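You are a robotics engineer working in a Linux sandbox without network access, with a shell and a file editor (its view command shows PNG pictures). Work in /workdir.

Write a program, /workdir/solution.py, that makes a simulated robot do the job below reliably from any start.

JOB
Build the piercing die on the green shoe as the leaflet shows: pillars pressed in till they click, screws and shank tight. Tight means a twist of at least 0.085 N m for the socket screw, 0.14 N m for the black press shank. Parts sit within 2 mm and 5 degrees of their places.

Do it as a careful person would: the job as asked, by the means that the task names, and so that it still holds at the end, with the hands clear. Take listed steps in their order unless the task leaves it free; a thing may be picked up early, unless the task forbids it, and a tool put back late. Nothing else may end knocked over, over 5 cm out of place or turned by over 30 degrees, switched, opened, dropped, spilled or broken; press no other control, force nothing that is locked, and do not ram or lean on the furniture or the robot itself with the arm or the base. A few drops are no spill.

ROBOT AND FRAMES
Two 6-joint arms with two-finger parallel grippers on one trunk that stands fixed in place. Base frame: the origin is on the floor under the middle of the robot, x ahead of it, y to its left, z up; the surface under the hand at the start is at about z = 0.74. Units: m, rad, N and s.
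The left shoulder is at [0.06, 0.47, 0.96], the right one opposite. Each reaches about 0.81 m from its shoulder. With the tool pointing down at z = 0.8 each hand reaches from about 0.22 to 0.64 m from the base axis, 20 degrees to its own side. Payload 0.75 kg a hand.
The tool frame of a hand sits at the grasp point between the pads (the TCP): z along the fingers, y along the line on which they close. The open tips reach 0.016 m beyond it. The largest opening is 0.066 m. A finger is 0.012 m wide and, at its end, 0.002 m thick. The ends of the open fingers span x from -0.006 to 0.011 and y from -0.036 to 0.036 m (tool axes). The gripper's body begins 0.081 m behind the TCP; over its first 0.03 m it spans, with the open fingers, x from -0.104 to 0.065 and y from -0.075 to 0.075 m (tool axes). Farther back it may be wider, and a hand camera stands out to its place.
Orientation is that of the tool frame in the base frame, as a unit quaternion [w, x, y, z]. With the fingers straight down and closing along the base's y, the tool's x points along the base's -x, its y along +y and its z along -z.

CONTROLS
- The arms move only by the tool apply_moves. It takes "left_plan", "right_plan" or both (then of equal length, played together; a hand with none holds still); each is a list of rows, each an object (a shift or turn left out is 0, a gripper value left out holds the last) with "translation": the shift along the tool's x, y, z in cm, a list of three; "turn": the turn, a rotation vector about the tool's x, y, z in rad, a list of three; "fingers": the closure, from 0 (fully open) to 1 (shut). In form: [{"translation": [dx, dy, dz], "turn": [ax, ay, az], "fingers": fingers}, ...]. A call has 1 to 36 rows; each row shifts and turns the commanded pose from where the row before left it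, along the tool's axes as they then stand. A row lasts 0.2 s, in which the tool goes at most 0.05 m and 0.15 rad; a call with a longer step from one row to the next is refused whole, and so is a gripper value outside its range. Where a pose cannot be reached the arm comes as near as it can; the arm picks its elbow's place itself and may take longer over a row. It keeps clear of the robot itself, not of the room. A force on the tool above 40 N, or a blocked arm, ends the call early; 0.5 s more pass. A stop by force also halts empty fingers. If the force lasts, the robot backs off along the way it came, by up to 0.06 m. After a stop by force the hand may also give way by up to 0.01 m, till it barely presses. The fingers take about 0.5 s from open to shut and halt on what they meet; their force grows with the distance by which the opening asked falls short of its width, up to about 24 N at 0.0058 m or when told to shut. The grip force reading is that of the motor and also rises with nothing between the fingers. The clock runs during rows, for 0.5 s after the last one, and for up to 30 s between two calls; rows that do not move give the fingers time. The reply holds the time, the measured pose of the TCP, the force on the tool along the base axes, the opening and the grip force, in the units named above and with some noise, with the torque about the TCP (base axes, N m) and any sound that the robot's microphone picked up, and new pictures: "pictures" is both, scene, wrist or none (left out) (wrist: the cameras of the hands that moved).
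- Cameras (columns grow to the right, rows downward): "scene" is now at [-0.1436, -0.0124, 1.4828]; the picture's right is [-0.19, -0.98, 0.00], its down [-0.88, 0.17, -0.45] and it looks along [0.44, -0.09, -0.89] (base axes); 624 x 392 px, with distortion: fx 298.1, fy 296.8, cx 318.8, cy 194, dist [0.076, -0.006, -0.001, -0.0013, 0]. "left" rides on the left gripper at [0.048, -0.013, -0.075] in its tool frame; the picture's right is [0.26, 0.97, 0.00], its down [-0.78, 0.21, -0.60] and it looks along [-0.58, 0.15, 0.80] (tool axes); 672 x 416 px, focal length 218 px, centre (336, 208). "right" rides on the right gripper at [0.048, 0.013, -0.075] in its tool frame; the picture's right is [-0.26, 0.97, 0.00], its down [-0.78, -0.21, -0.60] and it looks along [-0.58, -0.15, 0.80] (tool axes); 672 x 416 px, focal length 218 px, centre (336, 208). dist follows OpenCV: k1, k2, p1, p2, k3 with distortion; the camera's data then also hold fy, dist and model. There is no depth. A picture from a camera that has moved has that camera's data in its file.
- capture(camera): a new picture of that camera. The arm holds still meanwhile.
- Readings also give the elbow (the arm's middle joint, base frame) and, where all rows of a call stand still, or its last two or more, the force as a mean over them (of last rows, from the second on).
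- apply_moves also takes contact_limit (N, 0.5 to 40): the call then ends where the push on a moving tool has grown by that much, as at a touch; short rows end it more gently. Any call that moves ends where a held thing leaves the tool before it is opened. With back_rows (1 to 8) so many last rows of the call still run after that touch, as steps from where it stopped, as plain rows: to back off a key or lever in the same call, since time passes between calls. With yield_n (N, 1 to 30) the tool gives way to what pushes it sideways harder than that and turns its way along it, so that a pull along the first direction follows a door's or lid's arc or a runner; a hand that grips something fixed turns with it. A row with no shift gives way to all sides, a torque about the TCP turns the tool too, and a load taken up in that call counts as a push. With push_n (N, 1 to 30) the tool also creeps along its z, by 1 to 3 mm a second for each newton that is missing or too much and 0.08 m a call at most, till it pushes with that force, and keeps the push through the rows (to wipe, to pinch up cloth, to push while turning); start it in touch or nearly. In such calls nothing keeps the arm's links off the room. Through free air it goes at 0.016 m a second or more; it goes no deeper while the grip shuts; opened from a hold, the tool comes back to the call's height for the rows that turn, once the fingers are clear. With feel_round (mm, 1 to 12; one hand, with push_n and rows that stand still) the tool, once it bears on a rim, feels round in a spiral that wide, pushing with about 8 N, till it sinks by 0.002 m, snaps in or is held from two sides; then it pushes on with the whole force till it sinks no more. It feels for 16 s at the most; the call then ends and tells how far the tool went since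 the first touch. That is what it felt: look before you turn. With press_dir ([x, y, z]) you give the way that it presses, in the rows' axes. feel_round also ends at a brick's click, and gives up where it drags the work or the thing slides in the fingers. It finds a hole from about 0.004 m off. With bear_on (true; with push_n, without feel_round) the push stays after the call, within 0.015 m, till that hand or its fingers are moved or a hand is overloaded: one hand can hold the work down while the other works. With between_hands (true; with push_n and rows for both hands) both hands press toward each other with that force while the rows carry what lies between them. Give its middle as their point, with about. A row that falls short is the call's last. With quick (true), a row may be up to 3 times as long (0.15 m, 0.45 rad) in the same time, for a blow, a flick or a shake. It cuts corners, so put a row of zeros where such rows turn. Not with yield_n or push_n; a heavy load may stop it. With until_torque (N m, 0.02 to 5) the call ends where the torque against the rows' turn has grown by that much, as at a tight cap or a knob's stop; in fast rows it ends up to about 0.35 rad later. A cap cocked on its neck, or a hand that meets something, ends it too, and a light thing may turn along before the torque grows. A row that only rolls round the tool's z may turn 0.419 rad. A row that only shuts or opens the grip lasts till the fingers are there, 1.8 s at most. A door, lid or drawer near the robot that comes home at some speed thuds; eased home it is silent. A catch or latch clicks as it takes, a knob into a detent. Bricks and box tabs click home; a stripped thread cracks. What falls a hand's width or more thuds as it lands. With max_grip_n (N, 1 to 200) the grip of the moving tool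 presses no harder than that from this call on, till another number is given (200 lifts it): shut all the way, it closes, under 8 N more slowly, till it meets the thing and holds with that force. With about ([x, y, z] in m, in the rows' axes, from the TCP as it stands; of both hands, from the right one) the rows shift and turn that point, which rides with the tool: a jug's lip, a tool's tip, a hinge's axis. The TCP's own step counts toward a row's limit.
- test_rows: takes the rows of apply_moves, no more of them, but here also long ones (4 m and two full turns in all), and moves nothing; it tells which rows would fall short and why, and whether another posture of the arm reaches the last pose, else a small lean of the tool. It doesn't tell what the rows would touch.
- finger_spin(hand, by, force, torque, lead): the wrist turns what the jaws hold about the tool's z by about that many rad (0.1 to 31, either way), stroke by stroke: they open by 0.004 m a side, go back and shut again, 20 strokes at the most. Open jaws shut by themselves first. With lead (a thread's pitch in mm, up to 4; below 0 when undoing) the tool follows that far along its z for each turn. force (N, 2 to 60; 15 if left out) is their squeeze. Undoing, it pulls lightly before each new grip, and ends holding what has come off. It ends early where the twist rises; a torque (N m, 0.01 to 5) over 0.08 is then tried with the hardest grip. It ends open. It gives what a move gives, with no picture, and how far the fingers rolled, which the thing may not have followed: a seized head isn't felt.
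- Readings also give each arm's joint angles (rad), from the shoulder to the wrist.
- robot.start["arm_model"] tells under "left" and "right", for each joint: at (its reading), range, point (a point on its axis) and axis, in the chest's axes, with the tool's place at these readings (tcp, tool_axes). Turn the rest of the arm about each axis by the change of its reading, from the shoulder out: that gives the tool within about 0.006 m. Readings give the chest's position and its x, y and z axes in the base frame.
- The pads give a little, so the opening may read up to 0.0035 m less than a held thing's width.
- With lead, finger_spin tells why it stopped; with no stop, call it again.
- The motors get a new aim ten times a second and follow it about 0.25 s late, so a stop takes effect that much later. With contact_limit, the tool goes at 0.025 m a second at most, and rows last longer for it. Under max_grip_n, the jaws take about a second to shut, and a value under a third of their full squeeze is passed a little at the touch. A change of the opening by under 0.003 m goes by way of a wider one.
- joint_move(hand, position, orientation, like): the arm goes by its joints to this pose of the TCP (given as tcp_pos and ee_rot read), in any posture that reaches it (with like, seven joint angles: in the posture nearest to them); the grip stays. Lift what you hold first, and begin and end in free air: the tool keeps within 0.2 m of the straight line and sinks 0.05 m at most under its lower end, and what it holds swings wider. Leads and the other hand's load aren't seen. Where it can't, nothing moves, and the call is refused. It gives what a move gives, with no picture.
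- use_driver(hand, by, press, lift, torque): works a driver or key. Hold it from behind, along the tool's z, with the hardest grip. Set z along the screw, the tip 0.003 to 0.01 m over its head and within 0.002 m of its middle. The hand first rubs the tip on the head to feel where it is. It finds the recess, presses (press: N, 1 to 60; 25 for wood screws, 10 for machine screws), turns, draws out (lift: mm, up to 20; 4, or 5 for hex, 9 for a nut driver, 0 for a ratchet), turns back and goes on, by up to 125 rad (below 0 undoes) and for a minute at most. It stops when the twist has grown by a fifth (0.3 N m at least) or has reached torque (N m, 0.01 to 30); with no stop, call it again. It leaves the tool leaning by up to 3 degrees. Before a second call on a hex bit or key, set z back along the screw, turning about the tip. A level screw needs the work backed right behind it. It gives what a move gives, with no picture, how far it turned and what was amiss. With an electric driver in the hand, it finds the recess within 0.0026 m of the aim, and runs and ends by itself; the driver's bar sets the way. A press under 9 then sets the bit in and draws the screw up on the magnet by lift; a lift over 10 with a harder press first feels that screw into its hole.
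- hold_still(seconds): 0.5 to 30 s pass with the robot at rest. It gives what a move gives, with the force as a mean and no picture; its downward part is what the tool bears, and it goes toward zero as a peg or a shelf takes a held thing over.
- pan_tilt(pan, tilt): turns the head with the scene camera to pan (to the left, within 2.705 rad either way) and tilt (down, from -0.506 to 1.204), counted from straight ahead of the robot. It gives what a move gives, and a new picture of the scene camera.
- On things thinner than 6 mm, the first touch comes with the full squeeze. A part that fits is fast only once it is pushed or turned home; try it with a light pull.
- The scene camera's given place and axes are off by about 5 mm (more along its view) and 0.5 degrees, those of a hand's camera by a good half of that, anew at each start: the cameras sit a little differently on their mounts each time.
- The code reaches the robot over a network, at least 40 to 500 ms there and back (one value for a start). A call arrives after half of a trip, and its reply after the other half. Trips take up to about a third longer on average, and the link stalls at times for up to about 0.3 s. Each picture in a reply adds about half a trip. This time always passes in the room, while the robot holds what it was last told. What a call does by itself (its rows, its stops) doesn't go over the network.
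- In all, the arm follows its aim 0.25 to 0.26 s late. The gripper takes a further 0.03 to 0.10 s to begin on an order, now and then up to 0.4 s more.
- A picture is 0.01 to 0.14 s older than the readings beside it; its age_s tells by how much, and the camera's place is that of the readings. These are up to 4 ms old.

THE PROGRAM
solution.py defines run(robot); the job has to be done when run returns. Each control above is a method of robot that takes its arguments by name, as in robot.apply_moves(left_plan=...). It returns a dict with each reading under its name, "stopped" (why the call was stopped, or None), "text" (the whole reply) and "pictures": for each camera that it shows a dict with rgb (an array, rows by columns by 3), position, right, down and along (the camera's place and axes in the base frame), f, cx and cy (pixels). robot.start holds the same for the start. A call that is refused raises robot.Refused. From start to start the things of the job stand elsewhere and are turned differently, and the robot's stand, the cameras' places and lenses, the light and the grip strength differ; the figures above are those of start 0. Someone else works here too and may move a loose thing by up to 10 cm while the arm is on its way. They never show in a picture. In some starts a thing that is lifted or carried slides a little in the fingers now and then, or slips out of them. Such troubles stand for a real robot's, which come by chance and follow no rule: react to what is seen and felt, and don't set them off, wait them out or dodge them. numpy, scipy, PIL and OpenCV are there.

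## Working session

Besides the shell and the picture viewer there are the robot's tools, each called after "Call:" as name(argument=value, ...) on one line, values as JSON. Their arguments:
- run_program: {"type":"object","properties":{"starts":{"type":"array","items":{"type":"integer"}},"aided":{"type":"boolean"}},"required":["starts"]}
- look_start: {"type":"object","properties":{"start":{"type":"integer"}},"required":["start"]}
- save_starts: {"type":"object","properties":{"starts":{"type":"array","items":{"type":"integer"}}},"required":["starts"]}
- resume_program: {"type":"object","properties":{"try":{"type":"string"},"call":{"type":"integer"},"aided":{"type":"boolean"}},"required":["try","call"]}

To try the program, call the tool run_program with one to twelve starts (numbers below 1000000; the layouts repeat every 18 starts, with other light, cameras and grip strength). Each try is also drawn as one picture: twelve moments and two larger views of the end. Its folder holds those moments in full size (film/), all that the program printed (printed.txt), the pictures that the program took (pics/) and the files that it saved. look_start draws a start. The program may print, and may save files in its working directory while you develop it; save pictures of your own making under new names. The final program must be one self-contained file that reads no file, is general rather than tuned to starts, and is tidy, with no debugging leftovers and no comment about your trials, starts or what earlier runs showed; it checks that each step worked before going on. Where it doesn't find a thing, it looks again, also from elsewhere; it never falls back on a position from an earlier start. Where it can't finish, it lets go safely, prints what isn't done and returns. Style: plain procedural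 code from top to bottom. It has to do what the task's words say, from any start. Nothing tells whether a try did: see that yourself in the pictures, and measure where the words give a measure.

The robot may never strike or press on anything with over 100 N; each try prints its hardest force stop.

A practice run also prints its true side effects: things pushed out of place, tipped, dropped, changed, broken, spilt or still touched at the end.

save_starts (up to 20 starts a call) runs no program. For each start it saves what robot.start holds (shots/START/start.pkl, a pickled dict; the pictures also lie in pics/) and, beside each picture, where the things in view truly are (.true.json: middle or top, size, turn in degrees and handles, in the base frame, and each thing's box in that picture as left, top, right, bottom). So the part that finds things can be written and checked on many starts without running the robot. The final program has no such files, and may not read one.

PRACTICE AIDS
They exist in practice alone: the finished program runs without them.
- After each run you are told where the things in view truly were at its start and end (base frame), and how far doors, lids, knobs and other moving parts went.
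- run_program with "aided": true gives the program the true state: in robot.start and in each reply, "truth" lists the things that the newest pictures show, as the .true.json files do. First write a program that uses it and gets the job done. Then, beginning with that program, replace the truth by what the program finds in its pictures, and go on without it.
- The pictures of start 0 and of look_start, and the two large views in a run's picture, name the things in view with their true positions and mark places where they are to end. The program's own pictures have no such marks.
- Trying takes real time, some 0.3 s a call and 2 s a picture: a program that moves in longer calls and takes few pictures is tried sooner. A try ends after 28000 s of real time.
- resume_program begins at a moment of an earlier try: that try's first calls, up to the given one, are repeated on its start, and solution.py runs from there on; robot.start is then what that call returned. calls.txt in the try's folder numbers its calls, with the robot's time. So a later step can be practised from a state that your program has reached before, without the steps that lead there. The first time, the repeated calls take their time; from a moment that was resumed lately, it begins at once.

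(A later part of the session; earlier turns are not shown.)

```bash
cd /workdir; cat src/d_see.py
```

```text
# ---------------------------------------------------------------- seeing

CAMERA = {"left": pose((0.048, -0.013, -0.075), np.array([-31.13, -23.96, 72.4]) * DEG),
          "right": pose((0.048, 0.013, -0.075), np.array([-25.67, -33.38, 100.8]) * DEG)}
FINGER = np.array([(-5, 0, 16), (3, 8, 14), (8, 0, 16), (11, 33, -26), (8, 4, -23), (-30, 7, -53), (20, 14, -42),
                   (7, 42, -19), (6, 9, -41), (25, 31, -44), (29, 10, -70), (22, 25, -71), (-28, 31, -72)]) * MM
random = np.random.default_rng(0)


def camera_of(view):
    arm = arms[view["hand"]]
    return forward(view["hand"], view["q"] + arm["offset"])[0] @ arm["mount"]


def project(view, points):
    """Pixels of points given in the camera's frame."""
    return points[..., :2] / np.maximum(points[..., 2:], 1e-3) * view["f"] + view["centre"]


def free_pixels(view, margin=2):
    """Where the picture is not covered by the hand's own fingers."""
    free = np.ones(view["rgb"].shape[:2], np.uint8)
    for side in (-1, 1):
        finger = (FINGER + [0, view["opening"] / 2, 0]) * [1, side, 1]
        corners = project(view, carry(inv(arms[view["hand"]]["mount"]), finger)).clip(-3000, 3000)
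        for piece in (corners[:6], corners[4:]):
            cv2.fillConvexPoly(free, cv2.convexHull(piece.round().astype(np.int32)), 0)
    free[370:] = 0
    return cv2.erode(free, np.ones((2 * margin + 1,) * 2, np.uint8))


def ground_points(view, pixels, height):
    """Where the rays through pixels meet a level plane."""
    T = camera_of(view)
    rays = np.c_[(pixels - view["centre"]) / view["f"], np.ones(len(pixels))] @ T[:3, :3].T
    return T[:2, 3] + rays[:, :2] * (height - T[2, 3]) / np.minimum(rays[:, 2:], -1e-3)


def colour_map(view, colour):
    """How much each pixel has a colour (0 to 1), judged against the table in the same picture."""
    light = np.log(cv2.GaussianBlur(view["rgb"], (0, 0), 0.7).astype(np.float32) + 6)
    rows, columns = np.nonzero(free_pixels(view)[::8, ::8])
    x, y = ground_points(view, np.c_[columns, rows] * 8.0, TABLE).T
    table = light[::8, ::8][rows, columns][(x > 0.2) & (x < 0.7) & (abs(y) < 0.48)]
    table = table[(abs(table[:, 0] - table[:, 1]) < 0.25) & (table[:, 1] - table[:, 2] > 0.08)]
    if len(table) > 50:
        view["table"] = np.median(table, axis=0)
    red, green, blue = cv2.split(light - view["table"].astype(np.float32))
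    warm, cool = red - green, blue - green

    def above(value, limit, width):
        return np.clip((value - limit) / width + 0.5, 0, 1)

    if colour == "green":
        return above(-warm, 0.3, 0.2) * above(-cool, -0.42, 0.1)
    if colour == "blue":
        return above(cool, 0.55, 0.2)
    if colour == "red":
        return above(warm, 0.55, 0.2) * above(cool, -0.05, 0.15)
    if colour == "orange":
        return above(warm, 0.45, 0.2) * above(-cool, 0.2, 0.15)
    if colour == "wood":
        return above(warm, 0.13, 0.1) * above(-warm, -0.5, 0.1)
    if colour == "white":
        return above(green, 0.2, 0.15) * above(cool, 0.08, 0.08)
    if colour == "dark":
        return above(-green, 0.25, 0.3) * above(cool, 0.08, 0.1) * above(-abs(warm), -0.22, 0.1)
    if colour == "table":
        return above(-abs(cool), -0.1, 0.06) * above(-abs(warm), -0.11, 0.06)
    return above(cool, 0.11, 0.1) * above(-abs(warm), -0.17, 0.08)


def hides(thing, points, eye):
    """Which points a thing hides from the eye; both are given in the thing's frame."""
    rays = eye - points
    rays[abs(rays) < 1e-9] = 1e-9
    start = 1.2 * MM / np.linalg.norm(rays, axis=1)
    if "sections" not in thing:
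        high = thing["size"] * [0.5, 0.5, 1] - 0.05 * MM
        a, b = (np.r_[-high[:2], 0.05 * MM] - points) / rays, (high - points) / rays
        return np.maximum(np.minimum(a, b).max(1), start) < np.minimum(np.maximum(a, b).min(1), 1)
    nearest = -(points[:, :2] * rays[:, :2]).sum(1) / (rays[:, :2] ** 2).sum(1)
    hidden = np.zeros(len(points), bool)
    for radius, low, high in thing["sections"]:
        a, b = (low - points[:, 2]) / rays[:, 2], (high - points[:, 2]) / rays[:, 2]
        first, last = np.maximum(np.minimum(a, b), start), np.minimum(np.maximum(a, b), 1)
        spot = points[:, :2] + np.clip(nearest, first, last)[:, None] * rays[:, :2]
        hidden |= (first < last) & (np.hypot(*spot.T) < radius - 0.05 * MM)
    return hidden


def outline(thing, eye, spacing):
    """Points on the edges that a thing shows to the eye, with the edges' directions."""
    def line(a, b):
        length = np.linalg.norm(np.subtract(b, a))
        count = int(length / spacing) + 1
        along = np.subtract(b, a) / length
        return a + np.outer((np.arange(count) + 0.5) * length / count, along), np.tile(along, (count, 1))

    def ring(x, y, z, radius):
        count = max(10, int(8 * radius / spacing))
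        angle = np.arange(count) * 2 * np.pi / count
        c, s = np.cos(angle), np.sin(angle)
        return np.c_[x + radius * c, y + radius * s, z + 0 * c], np.c_[-s, c, 0 * c]

    members = thing.get("members", [dict(thing, seat=np.eye(4))])
    if "members" in thing:
        edges = []
        for member in members:
            points, directions = outline(member, carry(inv(member["seat"]), eye), spacing)
            edges.append((carry(member["seat"], points), directions @ member["seat"][:3, :3].T))
    elif "sections" in thing:
        edges = []
        for radius, low, high in thing["sections"]:
            edges += [ring(0, 0, z, radius) for z in (low, high)]
            spread = np.arccos(min(1, radius / (np.hypot(*eye[:2]) + 1e-9)))
            for angle in np.arctan2(eye[1], eye[0]) + np.array([-spread, spread]):
                x, y = radius * np.cos(angle), radius * np.sin(angle)
                edges.append(line((x, y, low), (x, y, high)))
    else:
        x, y, top = thing["size"] * [0.5, 0.5, 1]
        corners = [(-x, -y), (x, -y), (x, y), (-x, y)]
        edges = [line((*corners[k - 1], z), (*corners[k], z)) for k in range(4) for z in (0, top)]
        edges += [ring(hx, hy, top, radius) for hx, hy, radius in thing["holes"]]
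    points, directions = np.vstack([e[0] for e in edges]), np.vstack([e[1] for e in edges])
    for member in members:
        back = inv(member["seat"])
        shown = ~hides(member, carry(back, points), carry(back, eye))
        points, directions = points[shown], directions[shown]
    return points, directions


def visible_edges(view, thing, T, free):
    """A thing's edge pixels if it stood at T (camera frame), their normals, and how they shift with its pose."""
    eye = inv(T)[:3, 3]
    points, directions = outline(thing, eye, 3 * np.linalg.norm(eye) / view["f"])
    seen = carry(T, points)
    pixels = project(view, seen)
    keep = (seen[:, 2] > 0.02) & (pixels > 3).all(1) & (pixels < np.array(free.shape[::-1]) - 4).all(1)
    keep[keep] = free[tuple(pixels[keep, ::-1].round().astype(int).T)] > 0
    camera = camera_of(view)
    for other in things.values():
        if keep.any() and not any(other is member for member in thing.get("members", [thing])):
            back = inv(other["T"]) @ camera
            keep[keep] = ~hides(other, carry(back, seen[keep]), back[:3, 3])
    points, directions, seen, pixels = points[keep], directions[keep], seen[keep], pixels[keep]
    shift = np.zeros((len(points), 2, 3))
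    shift[:, 0, 0] = shift[:, 1, 1] = 1
    shift[:, :, 2] = -seen[:, :2] / seen[:, 2:]
    shift = (shift * view["f"] / seen[:, 2:, None]) @ T[:3, :3]
    along = np.einsum("nij,nj->ni", shift, directions)
    normals = along[:, ::-1] * [1, -1] / (np.linalg.norm(along, axis=1, keepdims=True) + 1e-9)
    return pixels, normals, np.concatenate([shift, np.cross(points[:, None], shift)], axis=2)


def gradients(view):
    smooth = cv2.GaussianBlur(np.sqrt(view["rgb"].astype(np.float32) / 255 + 0.02), (0, 0), 0.7)
    return cv2.Sobel(smooth, cv2.CV_32F, 1, 0) / 8, cv2.Sobel(smooth, cv2.CV_32F, 0, 1) / 8


def search_edges(slopes, free, pixels, normals, shift, spread):
    """The pose step, within its likely spread, that lays the most edge points on edges running their way."""
    steps = random.multivariate_normal(np.zeros(6), 1.5 * spread, 1200, method="eigh")
    flat = shift.reshape(-1, 6).T
    margin = abs(steps[:100] @ flat).max() + 8
    low = np.maximum(pixels.min(0) - margin, 0).astype(int)
    window = np.s_[low[1]:int(pixels[:, 1].max() + margin), low[0]:int(pixels[:, 0].max() + margin)]
    gx, gy = slopes[0][window], slopes[1][window]
    xx, yy, xy = ((a * b) @ np.ones(3, np.float32) for a, b in ((gx, gx), (gy, gy), (gx, gy)))
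    maps = []
    for angle in np.arange(8) * np.pi / 8:
        c, s = float(np.cos(angle)), float(np.sin(angle))
        across = c * c * xx + s * s * yy + 2 * c * s * xy
        maps.append(across / (4 * (xx + yy) - 3 * across + 0.012 ** 2) * free[window])
    facing = np.round(np.arctan2(normals[:, 1], normals[:, 0]) * 8 / np.pi).astype(int) % 8
    stiffness, sway = np.linalg.inv(spread), flat @ flat.T / len(pixels)
    for blur, scatters in ((7, (4, 2.5)), (3, (2, 1.2)), (1, (0.8, 0.5))):
        if blur > margin - 6:
            continue
        disc = cv2.getStructuringElement(cv2.MORPH_ELLIPSE, (blur, blur))
        wide = np.array([cv2.GaussianBlur(cv2.dilate(m, disc), (0, 0), 0.3 + 0.35 * blur) for m in maps])
        for scatter in scatters:
            at = np.rint(pixels - low + (steps @ flat).reshape(len(steps), -1, 2)).astype(np.int32)
            score = wide[facing, at[..., 1].clip(0, wide.shape[1] - 1), at[..., 0].clip(0, wide.shape[2] - 1)].mean(1)
            best = steps[np.argsort(0.004 * ((steps @ stiffness) * steps).sum(1) - score)[:25]]
            near = np.linalg.inv(stiffness + 4 * sway / scatter ** 2)
            steps = np.vstack([best, np.repeat(best, 16, 0) + random.multivariate_normal(np.zeros(6), near, 400, method="eigh")])
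    return steps[0]


def nearest_edges(slopes, pixels, normals, reach):
    """How far along its normal each point is from an edge, and how strong that edge is."""
    offsets = np.arange(-reach, reach + 0.01, 0.5)
    profile = 0
    for aside in (-1, 0, 1):
        at = (pixels + aside * normals[:, ::-1] * [-1, 1])[:, None] + offsets[:, None] * normals[:, None]
        for axis in (0, 1):
            profile = profile + cv2.remap(slopes[axis], at.astype(np.float32), None, cv2.INTER_CUBIC) * normals[:, None, axis:axis + 1]
    profile = np.linalg.norm(profile, axis=2) / 3
    middle = profile[:, 1:-1]
    peaks = (middle >= profile[:, :-2]) * (middle > profile[:, 2:]) * np.sqrt(middle) * np.exp(-1.4 * (offsets[1:-1] / reach) ** 2)
    index, rows = peaks.argmax(1) + 1, np.arange(len(pixels))
    before, peak, after = (profile[rows, index + k] for k in (-1, 0, 1))
    fine = np.clip(0.25 * (before - after) / np.minimum(before - 2 * peak + after, -1e-9), -0.5, 0.5)
    return offsets[index] + fine, peak * (peaks.max(1) > 0)


def fit(view, thing, spread, guess=None):
    """Lay a thing's edges on a picture. spread is the covariance of its pose, in its own frame.

    Returns its pose, the share of its edges that were found, their number and the information gained."""
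    camera, free = camera_of(view), free_pixels(view)
    guess = thing["T"] if guess is None else guess
    start, step = inv(camera) @ guess, np.zeros(6)
    nothing = dict(T=guess, score=0.0, count=0)
    pixels, normals, shift = visible_edges(view, thing, start, free)
    if len(pixels) < 12:
        return nothing
    slopes, stiffness = gradients(view), np.linalg.inv(spread)
    if np.einsum("nij,jk,nik->n", shift, spread, shift).mean() > 1.2 ** 2:
        thin = slice(None, None, len(pixels) // 200 + 1)
        step = search_edges(slopes, free, pixels[thin], normals[thin], shift[thin], spread)
    for reach, scale in ((4, 1.5), (3, 1.0), (2.5, 0.6), (2.5, 0.5)):
        pixels, normals, shift = visible_edges(view, thing, start @ nudge(step), free)
        if len(pixels) < 12:
            return nothing
        offsets, strength = nearest_edges(slopes, pixels, normals, reach)
        A, change = np.einsum("ni,nij->nj", normals, shift), np.zeros(6)
        for _ in range(4):
            weight = strength ** 2 / (strength ** 2 + 0.012 ** 2) / (1 + ((offsets - A @ change) / scale) ** 2) ** 2
            information = A.T @ (weight[:, None] * A)
            change = np.linalg.solve(information + stiffness, A.T @ (weight * offsets) - stiffness @ step)
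        step = twist(nudge(step) @ nudge(change))
    found = strength ** 2 / (strength ** 2 + 0.008 ** 2) / (1 + (offsets - A @ change) ** 4)
    return dict(T=guess @ nudge(step), score=found.mean(), count=len(pixels), information=information)


def spread_of(shift, height, tilt, yaw, T=np.eye(4)):
    """A pose covariance in the frame T, from deviations on the table in mm and degrees."""
    R = np.kron(np.eye(2), T[:3, :3])
    return R.T @ np.diag(np.array([shift * MM, shift * MM, height * MM, tilt * DEG, tilt * DEG, yaw * DEG]) ** 2) @ R


def locate(views, thing, T, spread, count=3):
    """Fit a thing in the views that show most of it. Returns its pose and the share of its edges found."""
    shown = [len(visible_edges(view, thing, inv(camera_of(view)) @ T, free_pixels(view))[0]) for view in views]
    scores = []
    for index in np.argsort(shown)[::-1][:count]:
        result = fit(views[index], thing, spread, T)
        if result["count"]:
            scores.append(result["score"])
        if result["score"] > 0.45:
            T = result["T"]
            spread = np.linalg.inv(np.linalg.inv(spread) + 0.3 * result["information"]) + spread_of(0.5, 0.3, 0.1, 0.1)
    return T, np.mean(scores) if scores else 0.0
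```

```bash
cd /workdir; cat src/e_map.py
```

```text
# ---------------------------------------------------------------- calibration and the map of the table

CELL, CORNER, CELLS = 0.0025, np.array([0.15, -0.65]), (280, 520)
LEAFLET_LEAN = 25 * DEG
PLATES = ("die plate", "stripper", "punch plate", "blue plate")
SMALL_PARTS = (["spring 1", "spring 2"], ["shank"], ["screw 1", "screw 2"])
RACK = {"pillar 1": (-100, 23.5), "pillar 2": (-45, 23.5),
        "punch 1": (0, 10), "punch 2": (36, 10), "punch 3": (72, 10), "punch 4": (108, 10)}
table_top = {}


def calibrate(sightings):
    """Find the joints' offsets, the cameras' seats and the slabs' places that best explain the sightings."""
    names = sorted({name for _, name, _, _ in sightings})
    prior = np.array([1.0, 0.5, 0.5, 2.5, 2.5, 3.0] * np.array(DEG)).tolist() + [3 * MM] * 3 + [0.3 * DEG] * 3
    for round_ in range(8):
        H = np.diag(np.r_[np.tile(prior, 2) ** -2.0, np.ones(3 * len(names))])
        state = [np.r_[arms[hand]["offset"], twist(inv(CAMERA[hand]) @ arms[hand]["mount"])] for hand in HANDS]
        g = -H @ np.r_[np.concatenate(state), np.zeros(3 * len(names))]
        for view, name, seen, information in sightings:
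            hand, T = view["hand"], things[name]["T"]
            tool, J = forward(hand, view["q"] + arms[hand]["offset"])
            camera = tool @ arms[hand]["mount"]
            A = np.zeros((6, len(g)))
            first = 12 * HANDS.index(hand)
            for column, origin, motion in ((first, tool, J), (first + 6, camera, np.kron(np.eye(2), camera[:3, :3]))):
                slide = motion[:3] + np.cross(motion[3:].T, T[:3, 3] - origin[:3, 3]).T
                A[:, column:column + 6] = -np.vstack([T[:3, :3].T @ slide, T[:3, :3].T @ motion[3:]])
            A[[0, 1, 5], 24 + 3 * names.index(name) + np.arange(3)] = 1
            error = twist(inv(T) @ camera @ seen)
            W = np.linalg.inv(np.linalg.inv(information + np.eye(6)) + spread_of(0.25, 0.25, 0.08, 0.08))
            if round_ > 2:
                W /= 1 + error @ W @ error / 12
            H += A.T @ W @ A
            g += A.T @ W @ error
        step = np.linalg.solve(H, g)
        for hand, d in zip(HANDS, step[:24].reshape(2, 12)):
            arms[hand]["offset"] = arms[hand]["offset"] + d[:6]
            arms[hand]["mount"] = arms[hand]["mount"] @ nudge(d[6:])
        for name, (x, y, yaw) in zip(names, step[24:].reshape(-1, 3)):
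            things[name]["T"] = things[name]["T"] @ about_z(yaw, (x, y, 0))
    return np.linalg.inv(H)


def sighting(view, name, spread, guess=None):
    result = fit(view, things[name], spread, guess)
    if result["score"] > 0.55 and result["count"] > 40:
        return [(view, name, inv(camera_of(view)) @ result["T"], result["information"])]
    return []


def shoe_guess(view):
    """The shoe's pose from its green patch, where a picture shows the whole of it."""
    green = (colour_map(view, "green") > 0.5).astype(np.uint8) * free_pixels(view, 12)
    contours = cv2.findContours(green, cv2.RETR_EXTERNAL, cv2.CHAIN_APPROX_NONE)[0]
    for contour in sorted(contours, key=cv2.contourArea, reverse=True)[:2]:
        rim = ground_points(view, contour[:, 0].astype(float), TABLE + 0.016)
        middle, (length, width), angle = cv2.minAreaRect(rim.astype(np.float32))
        if width > length:
            length, width, angle = width, length, angle + 90
        if 0.19 < length < 0.25 and 0.085 < width < 0.13:
            return about_z((angle % 180 - 180) * DEG, (*middle, TABLE))
    return None


def open_pixels(view, colour):
    """Where the picture shows neither the fingers nor anything that has been found."""
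    free, back = free_pixels(view), inv(camera_of(view))
    for name, thing in things.items():
        if name == "leaflet" and colour != "steel":
            continue
        corners = carry(back @ thing["T"], thing["hull"])
        behind = corners[:, 2] < 0.01
        a, b = corners[~behind][:, None], corners[behind][None]
        cuts = a + (b - a) * (a[..., 2:] - 0.01) / (a[..., 2:] - b[..., 2:])
        corners = np.vstack([corners[~behind], cuts.reshape(-1, 3)])
        if len(corners):
            hull = cv2.convexHull(project(view, corners).round().astype(np.int32))
            cv2.fillConvexPoly(free, hull, 0)
            cv2.polylines(free, [hull], True, 0, 3)
    return free


def sifted(views, colour):
    """The views with two more layers: where they show this colour, and where they show anything not yet found."""
    masks = [open_pixels(view, colour) * np.uint8(255) for view in views]
    return [dict(view, layers=cv2.merge([(colour_map(view, colour) * mask).astype(np.uint8), mask]))
            for view, mask in zip(views, masks)]


def ground_map(views, heights):
    """How much each cell of the table has the sifted colour at these heights, as a mean over the views that see it."""
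    x, y = np.meshgrid(np.arange(CELLS[0], dtype=np.float32), np.arange(CELLS[1], dtype=np.float32))
    total, weights = np.zeros_like(x), np.full_like(x, 500.0)
    for view in views:
        lens = np.array([[view["f"], 0, view["centre"][0]], [0, view["f"], view["centre"][1]], [0, 0, 1]])
        for height in heights:
            H = lens @ inv(camera_of(view))[:3] @ [[CELL, 0, CORNER[0]], [0, CELL, CORNER[1]], [0, 0, height], [0, 0, 1]]
            found, seen = cv2.split(cv2.warpPerspective(view["layers"], H, CELLS, flags=cv2.INTER_LINEAR | cv2.WARP_INVERSE_MAP))
            depth = float(H[2, 0]) * x + float(H[2, 1]) * y + float(H[2, 2])
            weight = (depth > 0.04) / (depth ** 2 + 0.15 ** 2) / len(heights)
            total += weight * found
            weights += weight * seen
    return total / weights


def cover(views, thing, T):
    """By how many pixels a round thing at T covers more of the sifted colour than of anything else."""
    total = 0
    for view in views:
        corners, shape = carry(inv(camera_of(view)) @ T, thing["hull"]), np.zeros(view["rgb"].shape[:2], np.uint8)
        if corners[:, 2].min() > 0.04:
            for section in project(view, corners).reshape(-1, 16, 2):
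                cv2.fillConvexPoly(shape, cv2.convexHull((section * 8).astype(np.int32)), 1, shift=3)
            total += view["layers"][shape > 0].sum(0) @ [1, -0.5] / 255
    return total


def patches(layer, length, width, row=(0,)):
    """Where on the table a patch of this size, or a row of them, stands out of a ground map: middles and directions."""
    span = length + np.ptp(row)
    cells = int(np.hypot(span, width) / 2 / CELL) + 6
    x, y = np.meshgrid(*[np.arange(-cells, cells + 1) * CELL] * 2)
    best, direction = np.zeros_like(layer), np.zeros_like(layer)
    for yaw in np.linspace(-np.pi, 0, 1 if span == width else int(min(45, 300 * span + 6)), endpoint=False):
        c, s = np.cos(yaw), np.sin(yaw)
        along = np.min([abs(c * x + s * y - at) for at in row], 0)
        beyond = np.maximum(along - length / 2, abs(c * y - s * x) - width / 2)
        inside, ring = beyond < 0, (beyond > 0.002) & (beyond < 0.01)
        contrast = cv2.filter2D(layer, -1, inside / inside.sum() - ring / ring.sum())
        direction[contrast > best] = yaw
        best = np.maximum(best, contrast)
    found, least = [], 0.12
    while len(found) < 6:
        _, contrast, _, (column, row) = cv2.minMaxLoc(best)
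        if contrast < least:
            break
        middle = CORNER + CELL * np.array([column, row])
        if on_table(middle, 0.01):
            found.append((middle, float(direction[row, column])))
            least = max(least, 0.55 * contrast)
        cv2.circle(best, (column, row), int(max(span / 2, 0.018) / CELL), 0, -1)
    return found


def on_table(point, margin=0.0):
    """Whether a point lies on the table, and not behind the leaflet."""
    along, behind, _ = carry(inv(things["leaflet"]["T"]), (*point[:2], TABLE))
    inside = cv2.pointPolygonTest(table_top["rim"], (float(point[0]), float(point[1])), True)
    return inside > margin and (behind < -margin or abs(along) > 0.21)


def candidates(views, kind, way, floor):
    """Poses in which the pictures show a kind of thing "upright", "lying" or "upside down", with their scores."""
    thing = KINDS[kind]
    length, width, height = thing["size"]

    def located(T, yaw, count=3):
        return locate(views, thing, T, spread_of(2 + 15 * length, 0.7, 0.3, yaw, T), count)

    if "sections" not in thing:
        return [located(about_z(yaw, (*middle, floor)), 2.5)
                for middle, yaw in patches(ground_map(views, [floor + height]), length, width)]
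    if way == "lying":
        return [max((located(raised(lying(thing, middle, yaw + turn), floor - TABLE), 6, 6) for turn in (0, np.pi)),
                    key=lambda entry: cover(views, thing, entry[0]))
                for middle, yaw in patches(ground_map(views, [floor + width / 2]), height, 0.7 * width)]
    layer = ground_map(views, floor + height * np.array([0.35, 0.65, 0.9]))
    flip = about_y(np.pi, (0, 0, height)) if way == "upside down" else np.eye(4)
    return [located(pose((*middle, floor)) @ flip, 0.01) for middle, _ in patches(layer, 0.7 * width, 0.7 * width)]


def find(views, names, floor=TABLE):
    """Put those of the named things, all of one shape, on the map that are not on it yet."""
    kind, found = kind_of(names[0]), []
    missing = [name for name in names if name not in things]
    views = sifted(views, KINDS[kind]["colour"])
    for way, enough in (("upright", 0.62), ("lying", 0.62), ("upside down", 0.54)):
        if missing and (way == "upright" or "sections" in KINDS[kind]):
            found = sorted(found + candidates(views, kind, way, floor), key=lambda entry: -entry[1])
        for T, score in found:
            middle = centre_of(dict(KINDS[kind], T=T))
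            if missing and score > enough and all(distance(other, middle) > 0.003 for other in things.values()):
                add_thing(missing.pop(0), T)
    if missing:
        raise Trouble("not seen: " + ", ".join(missing))


def brightness(views, T):
    """How bright the top of a plate is against the table."""
    values = []
    for view in views:
        spot = carry(inv(camera_of(view)) @ T, (0, 0.014, 0.01))
        column, row = project(view, spot).round().astype(int)
        if 0 <= row < view["rgb"].shape[0] and 0 <= column < view["rgb"].shape[1] and free_pixels(view)[row, column]:
            values.append(np.log(view["rgb"][row, column, 1] + 6.0) - view["table"][1])
    return np.median(values)


def leaflet_pose(views):
    """The leaflet leans back from the long near edge of the white patch behind the shoe."""
    white = (ground_map(sifted(views, "white"), [TABLE + 0.002]) > 0.6).astype(np.uint8)
    shoe = np.round((things["shoe"]["T"][:2, 3] - CORNER) / CELL).astype(int)
    behind = np.zeros_like(white)
    behind[max(shoe[1] - 130, 0):shoe[1] + 130, shoe[0] + 30:] = 1
    contours = cv2.findContours(cv2.morphologyEx(white * behind, cv2.MORPH_OPEN, np.ones((9, 3))),
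                                cv2.RETR_EXTERNAL, cv2.CHAIN_APPROX_NONE)[0]
    rim = [contour for contour in contours if len(contour) > 40]
    if not rim:
        raise Trouble("the leaflet was not seen")
    rim = CORNER + CELL * cv2.approxPolyDP(cv2.convexHull(np.vstack(rim)), 2, True)[:, 0]
    a, b = min(zip(rim, np.roll(rim, 1, 0)), key=lambda edge: -(edge[0] - edge[1])[1] ** 2 + (edge[0] + edge[1])[0] / 2)
    yaw = np.arctan((a - b)[0] / (b - a)[1]) - np.pi / 2
    return about_z(yaw, (*(a + b) / 2, TABLE)) @ pose(turn=(-LEAFLET_LEAN, 0, 0)) @ pose((0, 0.008, 0))


def calibrate_on(views, names, spread):
    sightings = [entry for view in views for name in names for entry in sighting(view, name, spread)]
    calibrate(sightings)
    move_die(things["shoe"]["T"])


def map_shoe(views):
    """Find the shoe and get a first calibration from it."""
    sightings = []
    for view in views:
        guess = shoe_guess(view)
        if guess is not None:
            add_thing("shoe", guess)
            sightings += sighting(view, "shoe", spread_of(6, 8, 3, 2))
    if len({view["hand"] for view, *_ in sightings}) < 2 or len(sightings) < 5:
        raise Trouble("the shoe was not seen")
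    calibrate(sightings)
    join_die("shoe", np.eye(4))
    for number, (x, y) in enumerate(DOWELS, 1):
        add_thing(f"dowel {number}", np.eye(4))
        join_die(f"dowel {number}", seat_at(x, y, 22))
    calibrate_on(views, ["shoe"], spread_of(2, 2, 0.7, 0.7))


def map_table(views):
    add_thing("leaflet", leaflet_pose(views))
    bare = cv2.morphologyEx((ground_map(sifted(views, "table"), [TABLE]) > 0.6).astype(np.uint8), cv2.MORPH_OPEN, np.ones((7, 7)))
    rim = max(cv2.findContours(bare, cv2.RETR_EXTERNAL, cv2.CHAIN_APPROX_NONE)[0], key=cv2.contourArea)
    rim = CORNER + CELL * cv2.convexHull(rim)
    rim[..., 0] = np.minimum(rim[..., 0], things["leaflet"]["T"][0, 3] + 0.08)
    table_top["rim"] = rim.astype(np.float32)


def map_plates(views):
    """Find the four plates on their rests and finish the calibration with them."""
    for names in (["blue plate"], ["punch plate"], ["die plate", "stripper"]):
        find(views, names, TABLE + 0.02)
    poses = sorted((things[name]["T"] for name in ("stripper", "die plate")), key=lambda T: brightness(views, T))
    things["stripper"]["T"], things["die plate"]["T"] = poses
    for name in PLATES:
        things[name]["T"] = about_z(heading(things[name]["T"]), (*things[name]["T"][:2, 3], TABLE + 0.02))
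    for spread in (spread_of(3, 2, 0.7, 1), spread_of(1, 1, 0.4, 0.4)):
        calibrate_on(views, ("shoe",) + PLATES, spread)
    for rest, pair in (("short rest", PLATES[:2]), ("long rest", PLATES[2:])):
        A, B = (things[name]["T"] for name in pair)
        add_thing(rest, about_z(heading(A), (*(A + B)[:2, 3] / 2, TABLE)))


def map_rack(views):
    """Find the rack, with its pillars and punches, by the row of the punches' heads."""
    seats = {"rack": np.eye(4)} | {name: seat_at(along, 0, height) for name, (along, height) in RACK.items()}
    rack = dict(members=[dict(KINDS[kind_of(name)], seat=seat) for name, seat in seats.items()])
    heads = ground_map(sifted(views, "steel"), [TABLE + 0.063])
    for middle, yaw in patches(heads, 0.011, 0.011, (-0.054, -0.018, 0.018, 0.054)):
        guesses = [about_z(yaw + turn, (*middle, TABLE)) @ seat_at(-54, 0, 0) for turn in (0, np.pi)]
        T, score = max((locate(views, rack, T, spread_of(3, 0.5, 0.2, 2)) for T in guesses), key=lambda entry: entry[1])
        if score > 0.54:
            for name, seat in seats.items():
                add_thing(name, about_z(heading(T), (*T[:2, 3], TABLE)) @ seat)
            return
    raise Trouble("the rack was not seen")


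def map_block(views):
    """Find the hex key by its handle, and the block that runs from its foot."""
    handles = patches(ground_map(sifted(views, "orange"), [TABLE + 0.114]), 0.06, 0.02)
    if not handles:
        raise Trouble("the hex key was not seen")
    bare = ground_map(sifted(views, "table"), [TABLE + 0.02])
    spots = [[(x, y, 0) for x in np.linspace(-0.07, 0.06, 27) for y in (-aside, aside)] for aside in (0.008, 0.03)]

    def contrast(T):
        cells = np.clip((carry(T, spots)[..., :2] - CORNER) / CELL + 0.5, 0, np.array(CELLS) - 1).astype(int)
        inside, beside = bare[cells[..., 1], cells[..., 0]]
        return beside.mean() - inside.mean()

    middle, yaw = handles[0]
    T = max((about_z(way, (*middle, TABLE)) @ seat_at(-107, 0, 0) for way in np.arange(0, 2 * np.pi, 0.03)), key=contrast)
    add_thing("block", locate(views, KINDS["block"], T, spread_of(4, 0.5, 0.2, 3))[0])
    add_thing("post", things["block"]["T"] @ seat_at(107, 0, 0))
    add_thing("key", things["post"]["T"] @ seat_at(0, 0, 60))
    add_thing("handle", about_z(yaw, carry(things["post"]["T"], (0, 0, 0.094))))


def map_small_parts(views):
    for names in SMALL_PARTS:
        find(views, names)
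```

```bash
cd /workdir; cat src/f_plan.py src/g_hands.py
```

```text
# ---------------------------------------------------------------- planning

BLOCKED = 100
SLENDER = ("screw", "punch")     # held by a thin head, they swivel between the pads under a small side force
# Height of the grip above the part's foot, its depth between the pads and the part's width there, in mm.
GRIPS = {"die plate": (6.7, 5, 56), "stripper": (6.7, 5, 56), "punch plate": (6.7, 5, 42), "blue plate": (6.7, 5, 42),
         "screw": (31, 5, 10), "pillar": (60, 12, 16), "spring": (36, 8, 26), "punch": (51.5, 5.5, 13), "shank": (38, 10, 25)}


def box_points(low, high, step):
    axes = [np.linspace(a, b, (b - a) // step + 2) for a, b in zip(low, high)]
    grid = np.stack(np.meshgrid(*axes), -1).reshape(-1, 3)
    return grid[((grid == low) | (grid == high)).any(1)] * MM


BODY = np.vstack([box_points((-17, -75, -104), (17, 75, -81), 10), box_points((32, -30, -102), (70, 30, -66), 10),
                  box_points((-106, -36, -150), (-50, 36, -98), 14), box_points((-35, -35, -235), (35, 35, -100), 24)])
WEDGE = np.array([(x, y, 16 - back) for back in range(0, 89, 6) for y in (0, min(2 + 0.42 * back, 26))
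                  for x in np.linspace(max(-5 - 0.33 * back, -27), min(8 + 0.27 * back, 27), 5)]) * MM
SLEEVE = np.array([(0, 0, -40), (30, 0, -20), (-30, 0, -20), (0, 30, -20), (0, -30, -20)]) * MM


def hand_points(hand, T, opening):
    """Points on the hand and the forearm, and the room that each of them should be given."""
    finger = WEDGE + [0, opening / 2, 0]
    points = np.vstack([BODY, finger, finger * [1, -1, 1]])
    forearm = SHOULDER[hand] + np.linspace(0.65, 1, 9)[:, None, None] * wrist_of(hand, T) + SLEEVE
    room = np.clip(0.002 + 0.2 * (0.016 - points[:, 2]), 0, 0.016)
    return np.vstack([carry(T, points), *forearm]), np.r_[room, np.full(45, 0.016)]


def body_points(thing):
    x, y, z = (thing["size"] / MM * [0.5, 0.5, 1]).round().astype(int)
    return box_points((-x, -y, 0), (x, y, z), 12)


def crowding(points, room, ignore=()):
    """A cost for how little of their room the table and the things on it leave these points."""
    shares = [((points[:, 2] - TABLE) / room).min()]
    low, high = points.min(0) - room.max(), points.max(0) + room.max()
    for name, thing in things.items():
        corners = carry(thing["T"], thing["hull"])
        if name not in ignore and (corners.min(0) < high).all() and (corners.max(0) > low).all():
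            near = points[:, 2] - room < corners[:, 2].max()
            shares.append((distance(thing, points[near]) / room[near]).min(initial=1))
    shares = np.clip(shares, -1, 1)
    return (8 * (1 - shares) ** 2 + BLOCKED * (shares < 0.25)).sum()


def grasp_pose(point, yaw, lean, depth):
    """The tool's pose with a point in the middle of the pads, at a depth behind their tips."""
    return tool_pose(point, yaw, lean) @ pose((-0.0015, 0, depth - 0.016))


def grasps(name):
    """The tool's poses in a part's frame for holding it, each with a cost."""
    height, depth, width = np.array(GRIPS[kind_of(name)]) * MM
    if "sections" not in things[name]:
        return [(grasp_pose((0, 0, height + 0.1 * MM * abs(lean)), 0, lean * DEG, depth), (lean / 20) ** 2)
                for lean in range(-15, 31, 5)]
    found = []
    for lean in np.arange(-140, 141, 5) * DEG:
        cost = min((lean / 0.7) ** 2, 3)
        found.append((grasp_pose((0, 0, height), 0, lean, depth), cost))
        if abs(lean) > 0.6:
            over_table = (width / 2 - 0.0013 - 0.0065 * abs(np.cos(lean))) / abs(np.sin(lean))
            if over_table < depth:
                found.append((grasp_pose((0, 0, height), 0, lean, over_table), cost + 4))
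    return found


def opening_for(name):
    return min(OPEN, (GRIPS[kind_of(name)][2] + 16) * MM)


def stand_off(name):
    """The tool's step back from a grasp that takes the fingers clear of the part."""
    return pose((0, 0, GRIPS[kind_of(name)][0] * MM - things[name]["size"][2] - 0.04))


def entry_at(name, T):
    """How far a part at T has to rise to come free of all holes and pins."""
    feet = carry(T, [(x, y, 0) for x, y, _ in things[name].get("holes", [(0, 0, 0)])])
    rises = np.arange(0.0005, 0.1, 0.0005)
    points = feet + rises[:, None, None] * [0, 0, 1]
    inside = [(distance(other, points) < 0).any(1) for key, other in things.items() if key not in (name, "handle", "leaflet")]
    return rises[np.any(inside, 0)].max(initial=0)


def stances(name, T, hands=HANDS):
    """For each hand and grasp, the least cost of taking a part from T or putting it there, and the spin that gives it."""
    back, rise, opening, found = stand_off(name), entry_at(name, T) + 0.02, opening_for(name), {}
    for hand in hands:
        spins = np.array([0, np.pi])
        if "sections" in things[name] and abs(T[2, 2]) > 0.9:
            spins = np.sign(T[2, 2]) * (bearing(hand, T[:3, 3]) - heading(T)) + np.arange(48) * np.pi / 24
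        spun = np.array([T @ about_z(spin) for spin in spins])
        for number, (grasp, cost) in enumerate(grasps(name)):
            tools = zip(spins, spun @ grasp)
            options = [(max(strain(hand, P) for P in (G, G @ back, raised(G, rise))), spin, G)
                       for spin, G in tools if G[2, 2] < -0.3 and strain(hand, G) < 12]
            best = BLOCKED
            for awkward, spin, G in sorted(options, key=lambda option: option[0]):
                total = awkward
                for P in (G, G @ back, raised(G, rise)):
                    if total < best:
                        total = max(total, awkward + crowding(*hand_points(hand, P, opening), [name]))
                if total < best:
                    best, found[hand, number] = total, (total + cost / 2, spin)
    return found


def transfer(name, here, there):
    """The cheapest way to carry a part between two places, from the stances at both."""
    ways = [dict(cost=here[key][0] + there[key][0], hand=key[0], number=key[1], spins=(here[key][1], there[key][1]))
            for key in here if key in there]
    way = min(ways, key=lambda way: way["cost"], default=dict(cost=np.inf, number=0))
    return dict(way, name=name, grasp=grasps(name)[way["number"]][0])


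def spare_spot(name, hand):
    """The freest place on the table within a hand's easy reach, away from the shoe's lane."""
    middle = things["shoe"]["T"][1, 3]
    spots = np.array([(x, middle + y, TABLE + 0.005) for x in np.arange(0.24, 0.6, 0.01) for y in np.arange(-0.46, 0.46, 0.01)])
    gaps = np.min([distance(thing, spots) for key, thing in things.items() if key != name], 0) - things[name]["size"][0] / 2
    reach = np.hypot(*(spots - SHOULDER[hand])[:, :2].T)
    merit = np.minimum(gaps, 0.07) - 0.3 * np.maximum(abs(reach - 0.38) - 0.08, 0) - 0.02 * abs(reach - 0.38)
    merit -= 0.5 * np.maximum(0.22 - abs(spots[:, 1] - middle), 0)
    return next(spots[index, :2] for index in np.argsort(-merit) if on_table(spots[index], 0.05))


def detour(name, here, goal=None):
    """The cheapest way to set a part down on a spare spot, counting the way on from there to its goal."""
    thing, best = things[name], dict(cost=np.inf)
    spots = {hand: spare_spot(name, hand) for hand in {key[0] for key in here}}
    for hand, spot in spots.items():
        if "sections" in thing:
            rests = [(lying(thing, spot, yaw), 5) for yaw in np.arange(12) * np.pi / 6]
            rests[:0] = [] if kind_of(name) == "punch" else [(pose((*spot, TABLE)), 0)]
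        else:
            rests = [(about_z(yaw, (*spot, TABLE)), 0) for yaw in np.arange(4) * np.pi / 4]
        for T, cost in rests:
            if cost < best["cost"]:
                there = stances(name, T, [hand])
                way = transfer(name, here, there)
                way["cost"] += cost + (0 if goal is None else transfer(name, there, goal)["cost"])
                best = min(best, dict(way, target=T), key=lambda way: way["cost"])
    return best


def route(hand, T):
    """Joint readings up from here and across to a pose above T, by the lowest way that is clear; and that pose."""
    start, arm, best = tool_now(hand), arms[hand], (np.inf,)
    share = np.linspace(0, 1, 17)[:, None]
    for extra in (0, 0.02, 0.04, 0.06, 0.08, 0.11, 0.14, 0.18):
        height = max(start[2, 3], T[2, 3]) + extra
        A, B = raised(start, height - start[2, 3]), raised(T, height - T[2, 3])
        for bend in (0, 0.5):
            across = (1 - share) * inverse(hand, A) + share * inverse(hand, B)
            across = np.clip(across + bend * np.sin(np.pi * share) * [0, -0.5, 1, 0, -0.5, 0], JOINT_LOW, JOINT_HIGH)
            cost = 8 * extra + bend
            for q in across:
                if cost < best[0]:
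                    tool = forward(hand, q + arm["offset"])[0]
                    points = hand_points(hand, tool, arm["opening"])[0]
                    if arm["held"]:
                        points = np.vstack([points, carry(tool @ arm["grip"], body_points(things[arm["held"]]))])
                    cost += crowding(points, np.full(len(points), 0.028), [arm["held"]]) / 2
            if cost < best[0]:
                best = cost, A, across, B
    _, A, across, B = best
    return straight(hand, start, A) + paced(across), B


# ---------------------------------------------------------------- fine moves and looks

PARK = {hand: tool_pose((0.25, 0.48 * SIDE[hand], 1.03), 0, 0) for hand in HANDS}
# Where the left hand looks from (x, y, z, yaw, lean); the right one mirrors it.
OUTLOOKS = [(0.27, 0.30, 1.00, 0, 0), (0.35, 0.27, 0.93, -90, 0), (0.40, 0.28, 0.98, 0, 5), (0.50, 0.28, 0.99, 0, 20),
            (0.48, 0.10, 0.98, -10, 25), (0.45, 0.10, 0.93, -70, 35), (0.38, 0.02, 0.93, -90, 10), (0.38, 0.08, 0.97, 0, 12),
            (0.33, 0.15, 0.93, 20, 30), (0.36, 0.15, 0.93, 80, 0), (0.29, 0.06, 0.97, 0, 0), (0.36, 0.12, 0.93, -50, -15)]


def view_in(reply, hand):
    picture = reply["pictures"][hand]
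    return dict(hand=hand, q=arms[hand]["q"].copy(), opening=arms[hand]["opening"], rgb=picture["rgb"], f=picture["f"],
                centre=np.array([picture["cx"], picture["cy"]]) - 0.5, table=np.log([150, 145, 115.0]))


def stay(hand, rows=1, **options):
    return follow({hand: [arms[hand]["q"]] * rows}, touching=True, **options)


def look(hand):
    return view_in(stay(hand, pictures="wrist"), hand)


def settle(hand, T, tolerance):
    """Take out what the joints' friction has left of the way to T. Returns the distance that remains."""
    for _ in range(3):
        error = twist(inv(tool_now(hand)) @ T)
        if np.linalg.norm(error[:3]) < tolerance and np.linalg.norm(error[3:]) < 0.012 or np.linalg.norm(error[:3]) > 0.02:
            break
        follow({hand: [inverse(hand, T)]}, relax=True)
    return np.linalg.norm((tool_now(hand) - T)[:3, 3])


def travel(hand, T, fingers=None):
    """Go to T over everything that stands between; the fingers take their opening before the way down."""
    for _ in range(3):
        path, above = route(hand, T)
        if not follow({hand: path})["cut"] and not follow({hand: straight(hand, above, T)}, True, fingers=fingers)["cut"]:
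            return
        reset_command(hand, raised(tool_now(hand), 0.01))
    raise Trouble(f"the way of the {hand} arm is blocked")


def park(but=None):
    for hand in HANDS:
        if hand != but and np.linalg.norm((tool_now(hand) - PARK[hand])[:3, 3]) > 0.05:
            travel(hand, PARK[hand])


def survey(again):
    """Pictures of the whole table from both hands. Each time again they are taken from other places."""
    dx, dy, dz = [(0, 0, 0), (-0.03, 0.04, 0.01), (0, -0.04, 0.03)][again % 3]
    views = []
    for hand in HANDS:
        park()
        for x, y, z, yaw, lean in OUTLOOKS:
            T = tool_pose((x + dx, (y + dy) * SIDE[hand], z + dz), yaw * DEG * SIDE[hand], lean * DEG)
            path = paced([arms[hand]["q"], inverse(hand, T)])
            views.append(view_in(follow({hand: path}, True, fingers=OPEN, pictures="wrist"), hand))
    park()
    return views


def refit(view, thing, spread):
    """Take a thing's pose from a close view, if that shows it."""
    result = fit(view, thing, spread)
    if result["score"] > 0.48:
        thing["T"] = result["T"]
    return result["score"] > 0.48


def refit_die(view, shift=1.5, yaw=0.6):
    seen = die()
    if refit(view, seen, spread_of(shift, 0.5, 0.15, yaw)):
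        move_die(seen["T"])
        return True
    return False


def refit_held(view):
    """Measure how the part sits in the fingers. It can slide along the pads and swivel between them."""
    arm = arms[view["hand"]]
    thing, G = things[arm["held"]], inv(arm["grip"])
    lever = np.block([[G[:3, :3], np.cross(G[:3, 3], G[:3, :3].T).T], [np.zeros((3, 3)), G[:3, :3]]])
    best = dict(T=thing["T"], score=0.4)
    for slide, swivel in ((0.7, 1), (2.5, 4), (7, 14)):
        result = fit(view, thing, lever @ np.diag(np.r_[np.r_[slide, 1, slide] * MM, np.r_[1, swivel, 1] * DEG] ** 2) @ lever.T)
        best = result if result["score"] > best["score"] + 0.08 else best
        if best["score"] > 0.8:
            break
    thing["T"] = best["T"]
    arm["grip"] = inv(tool_now(view["hand"])) @ thing["T"]


def wrist_step(hand, point, shift, yaw=0.0):
    """Joint readings that shift a point of the tool sideways and turn it about the vertical, by the wrist alone."""
    T, J = forward(hand, arms[hand]["q"] + arms[hand]["offset"])
    slide = J[:3, 3:] + np.cross(J[3:, 3:].T, point - T[:3, 3]).T
    A = np.vstack([slide[:2], 0.06 * J[5, 3:]])
    step = np.linalg.solve(A.T @ A + 0.008 ** 2 * np.eye(3), A.T @ np.r_[shift[:2], 0.06 * yaw])
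    return arms[hand]["q"] + np.r_[0, 0, 0, step]


def wrapped(angle):
    return (angle + np.pi) % (2 * np.pi) - np.pi


def sunk(hand, q, depth):
    """Joint readings lower by depth through the shoulder alone, which presses without twisting the hand."""
    return q + [0, depth / np.hypot(*(tool_now(hand)[:2, 3] - SHOULDER[hand][:2])), 0, 0, 0, 0]


def off_aim(hand, aim):
    """Where the foot of the held part is, and the shift and turn that it lacks to its aim."""
    thing = things[arms[hand]["held"]]
    yaw = 0.0 if "sections" in thing else wrapped(heading(aim) - heading(thing["T"]))
    return thing["T"][:3, 3], aim[:2, 3] - thing["T"][:2, 3], yaw


def trim(hand, aim, tries=2):
    for _ in range(tries):
        foot, shift, yaw = off_aim(hand, aim)
        if np.hypot(*shift) + 0.06 * abs(yaw) < 0.7 * MM:
            break
        follow({hand: [wrist_step(hand, foot, shift, yaw)]}, touching=True)


def stir(hand, aim, reach, press, turns=3):
    """Rub the held part round its aim in a growing spiral while bearing on it lightly.

    A slender part is rubbed only along the line on which the fingers close, where it cannot swivel."""
    foot, shift, yaw = off_aim(hand, aim)
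    name, across = arms[hand]["held"], tool_now(hand)[:2, 1]
    sway = 0.0 if "sections" in things[name] else min(reach / 0.2, 0.7 * DEG)
    start, path = random.uniform(0, 2 * np.pi), []
    for k in range(1, 6 * turns + 1):
        share, angle = k / (6 * turns), start + k * np.pi / 3
        circle = reach * share * np.array([np.cos(angle), np.sin(angle)])
        if kind_of(name) in SLENDER:
            circle = across * (across @ circle)
        path.append(sunk(hand, wrist_step(hand, foot, shift + circle, yaw + sway * np.sqrt(share) * np.sin(1.4 * k)), press))
    path += [sunk(hand, wrist_step(hand, foot, shift, yaw), press)] * 2
    return follow({hand: path}, touching=True, rub=1.0)


def dip(hand, depth, **options):
    return follow({hand: [sunk(hand, arms[hand]["q"], depth * share) for share in (0.3, 0.65, 1)]}, touching=True, **options)
```

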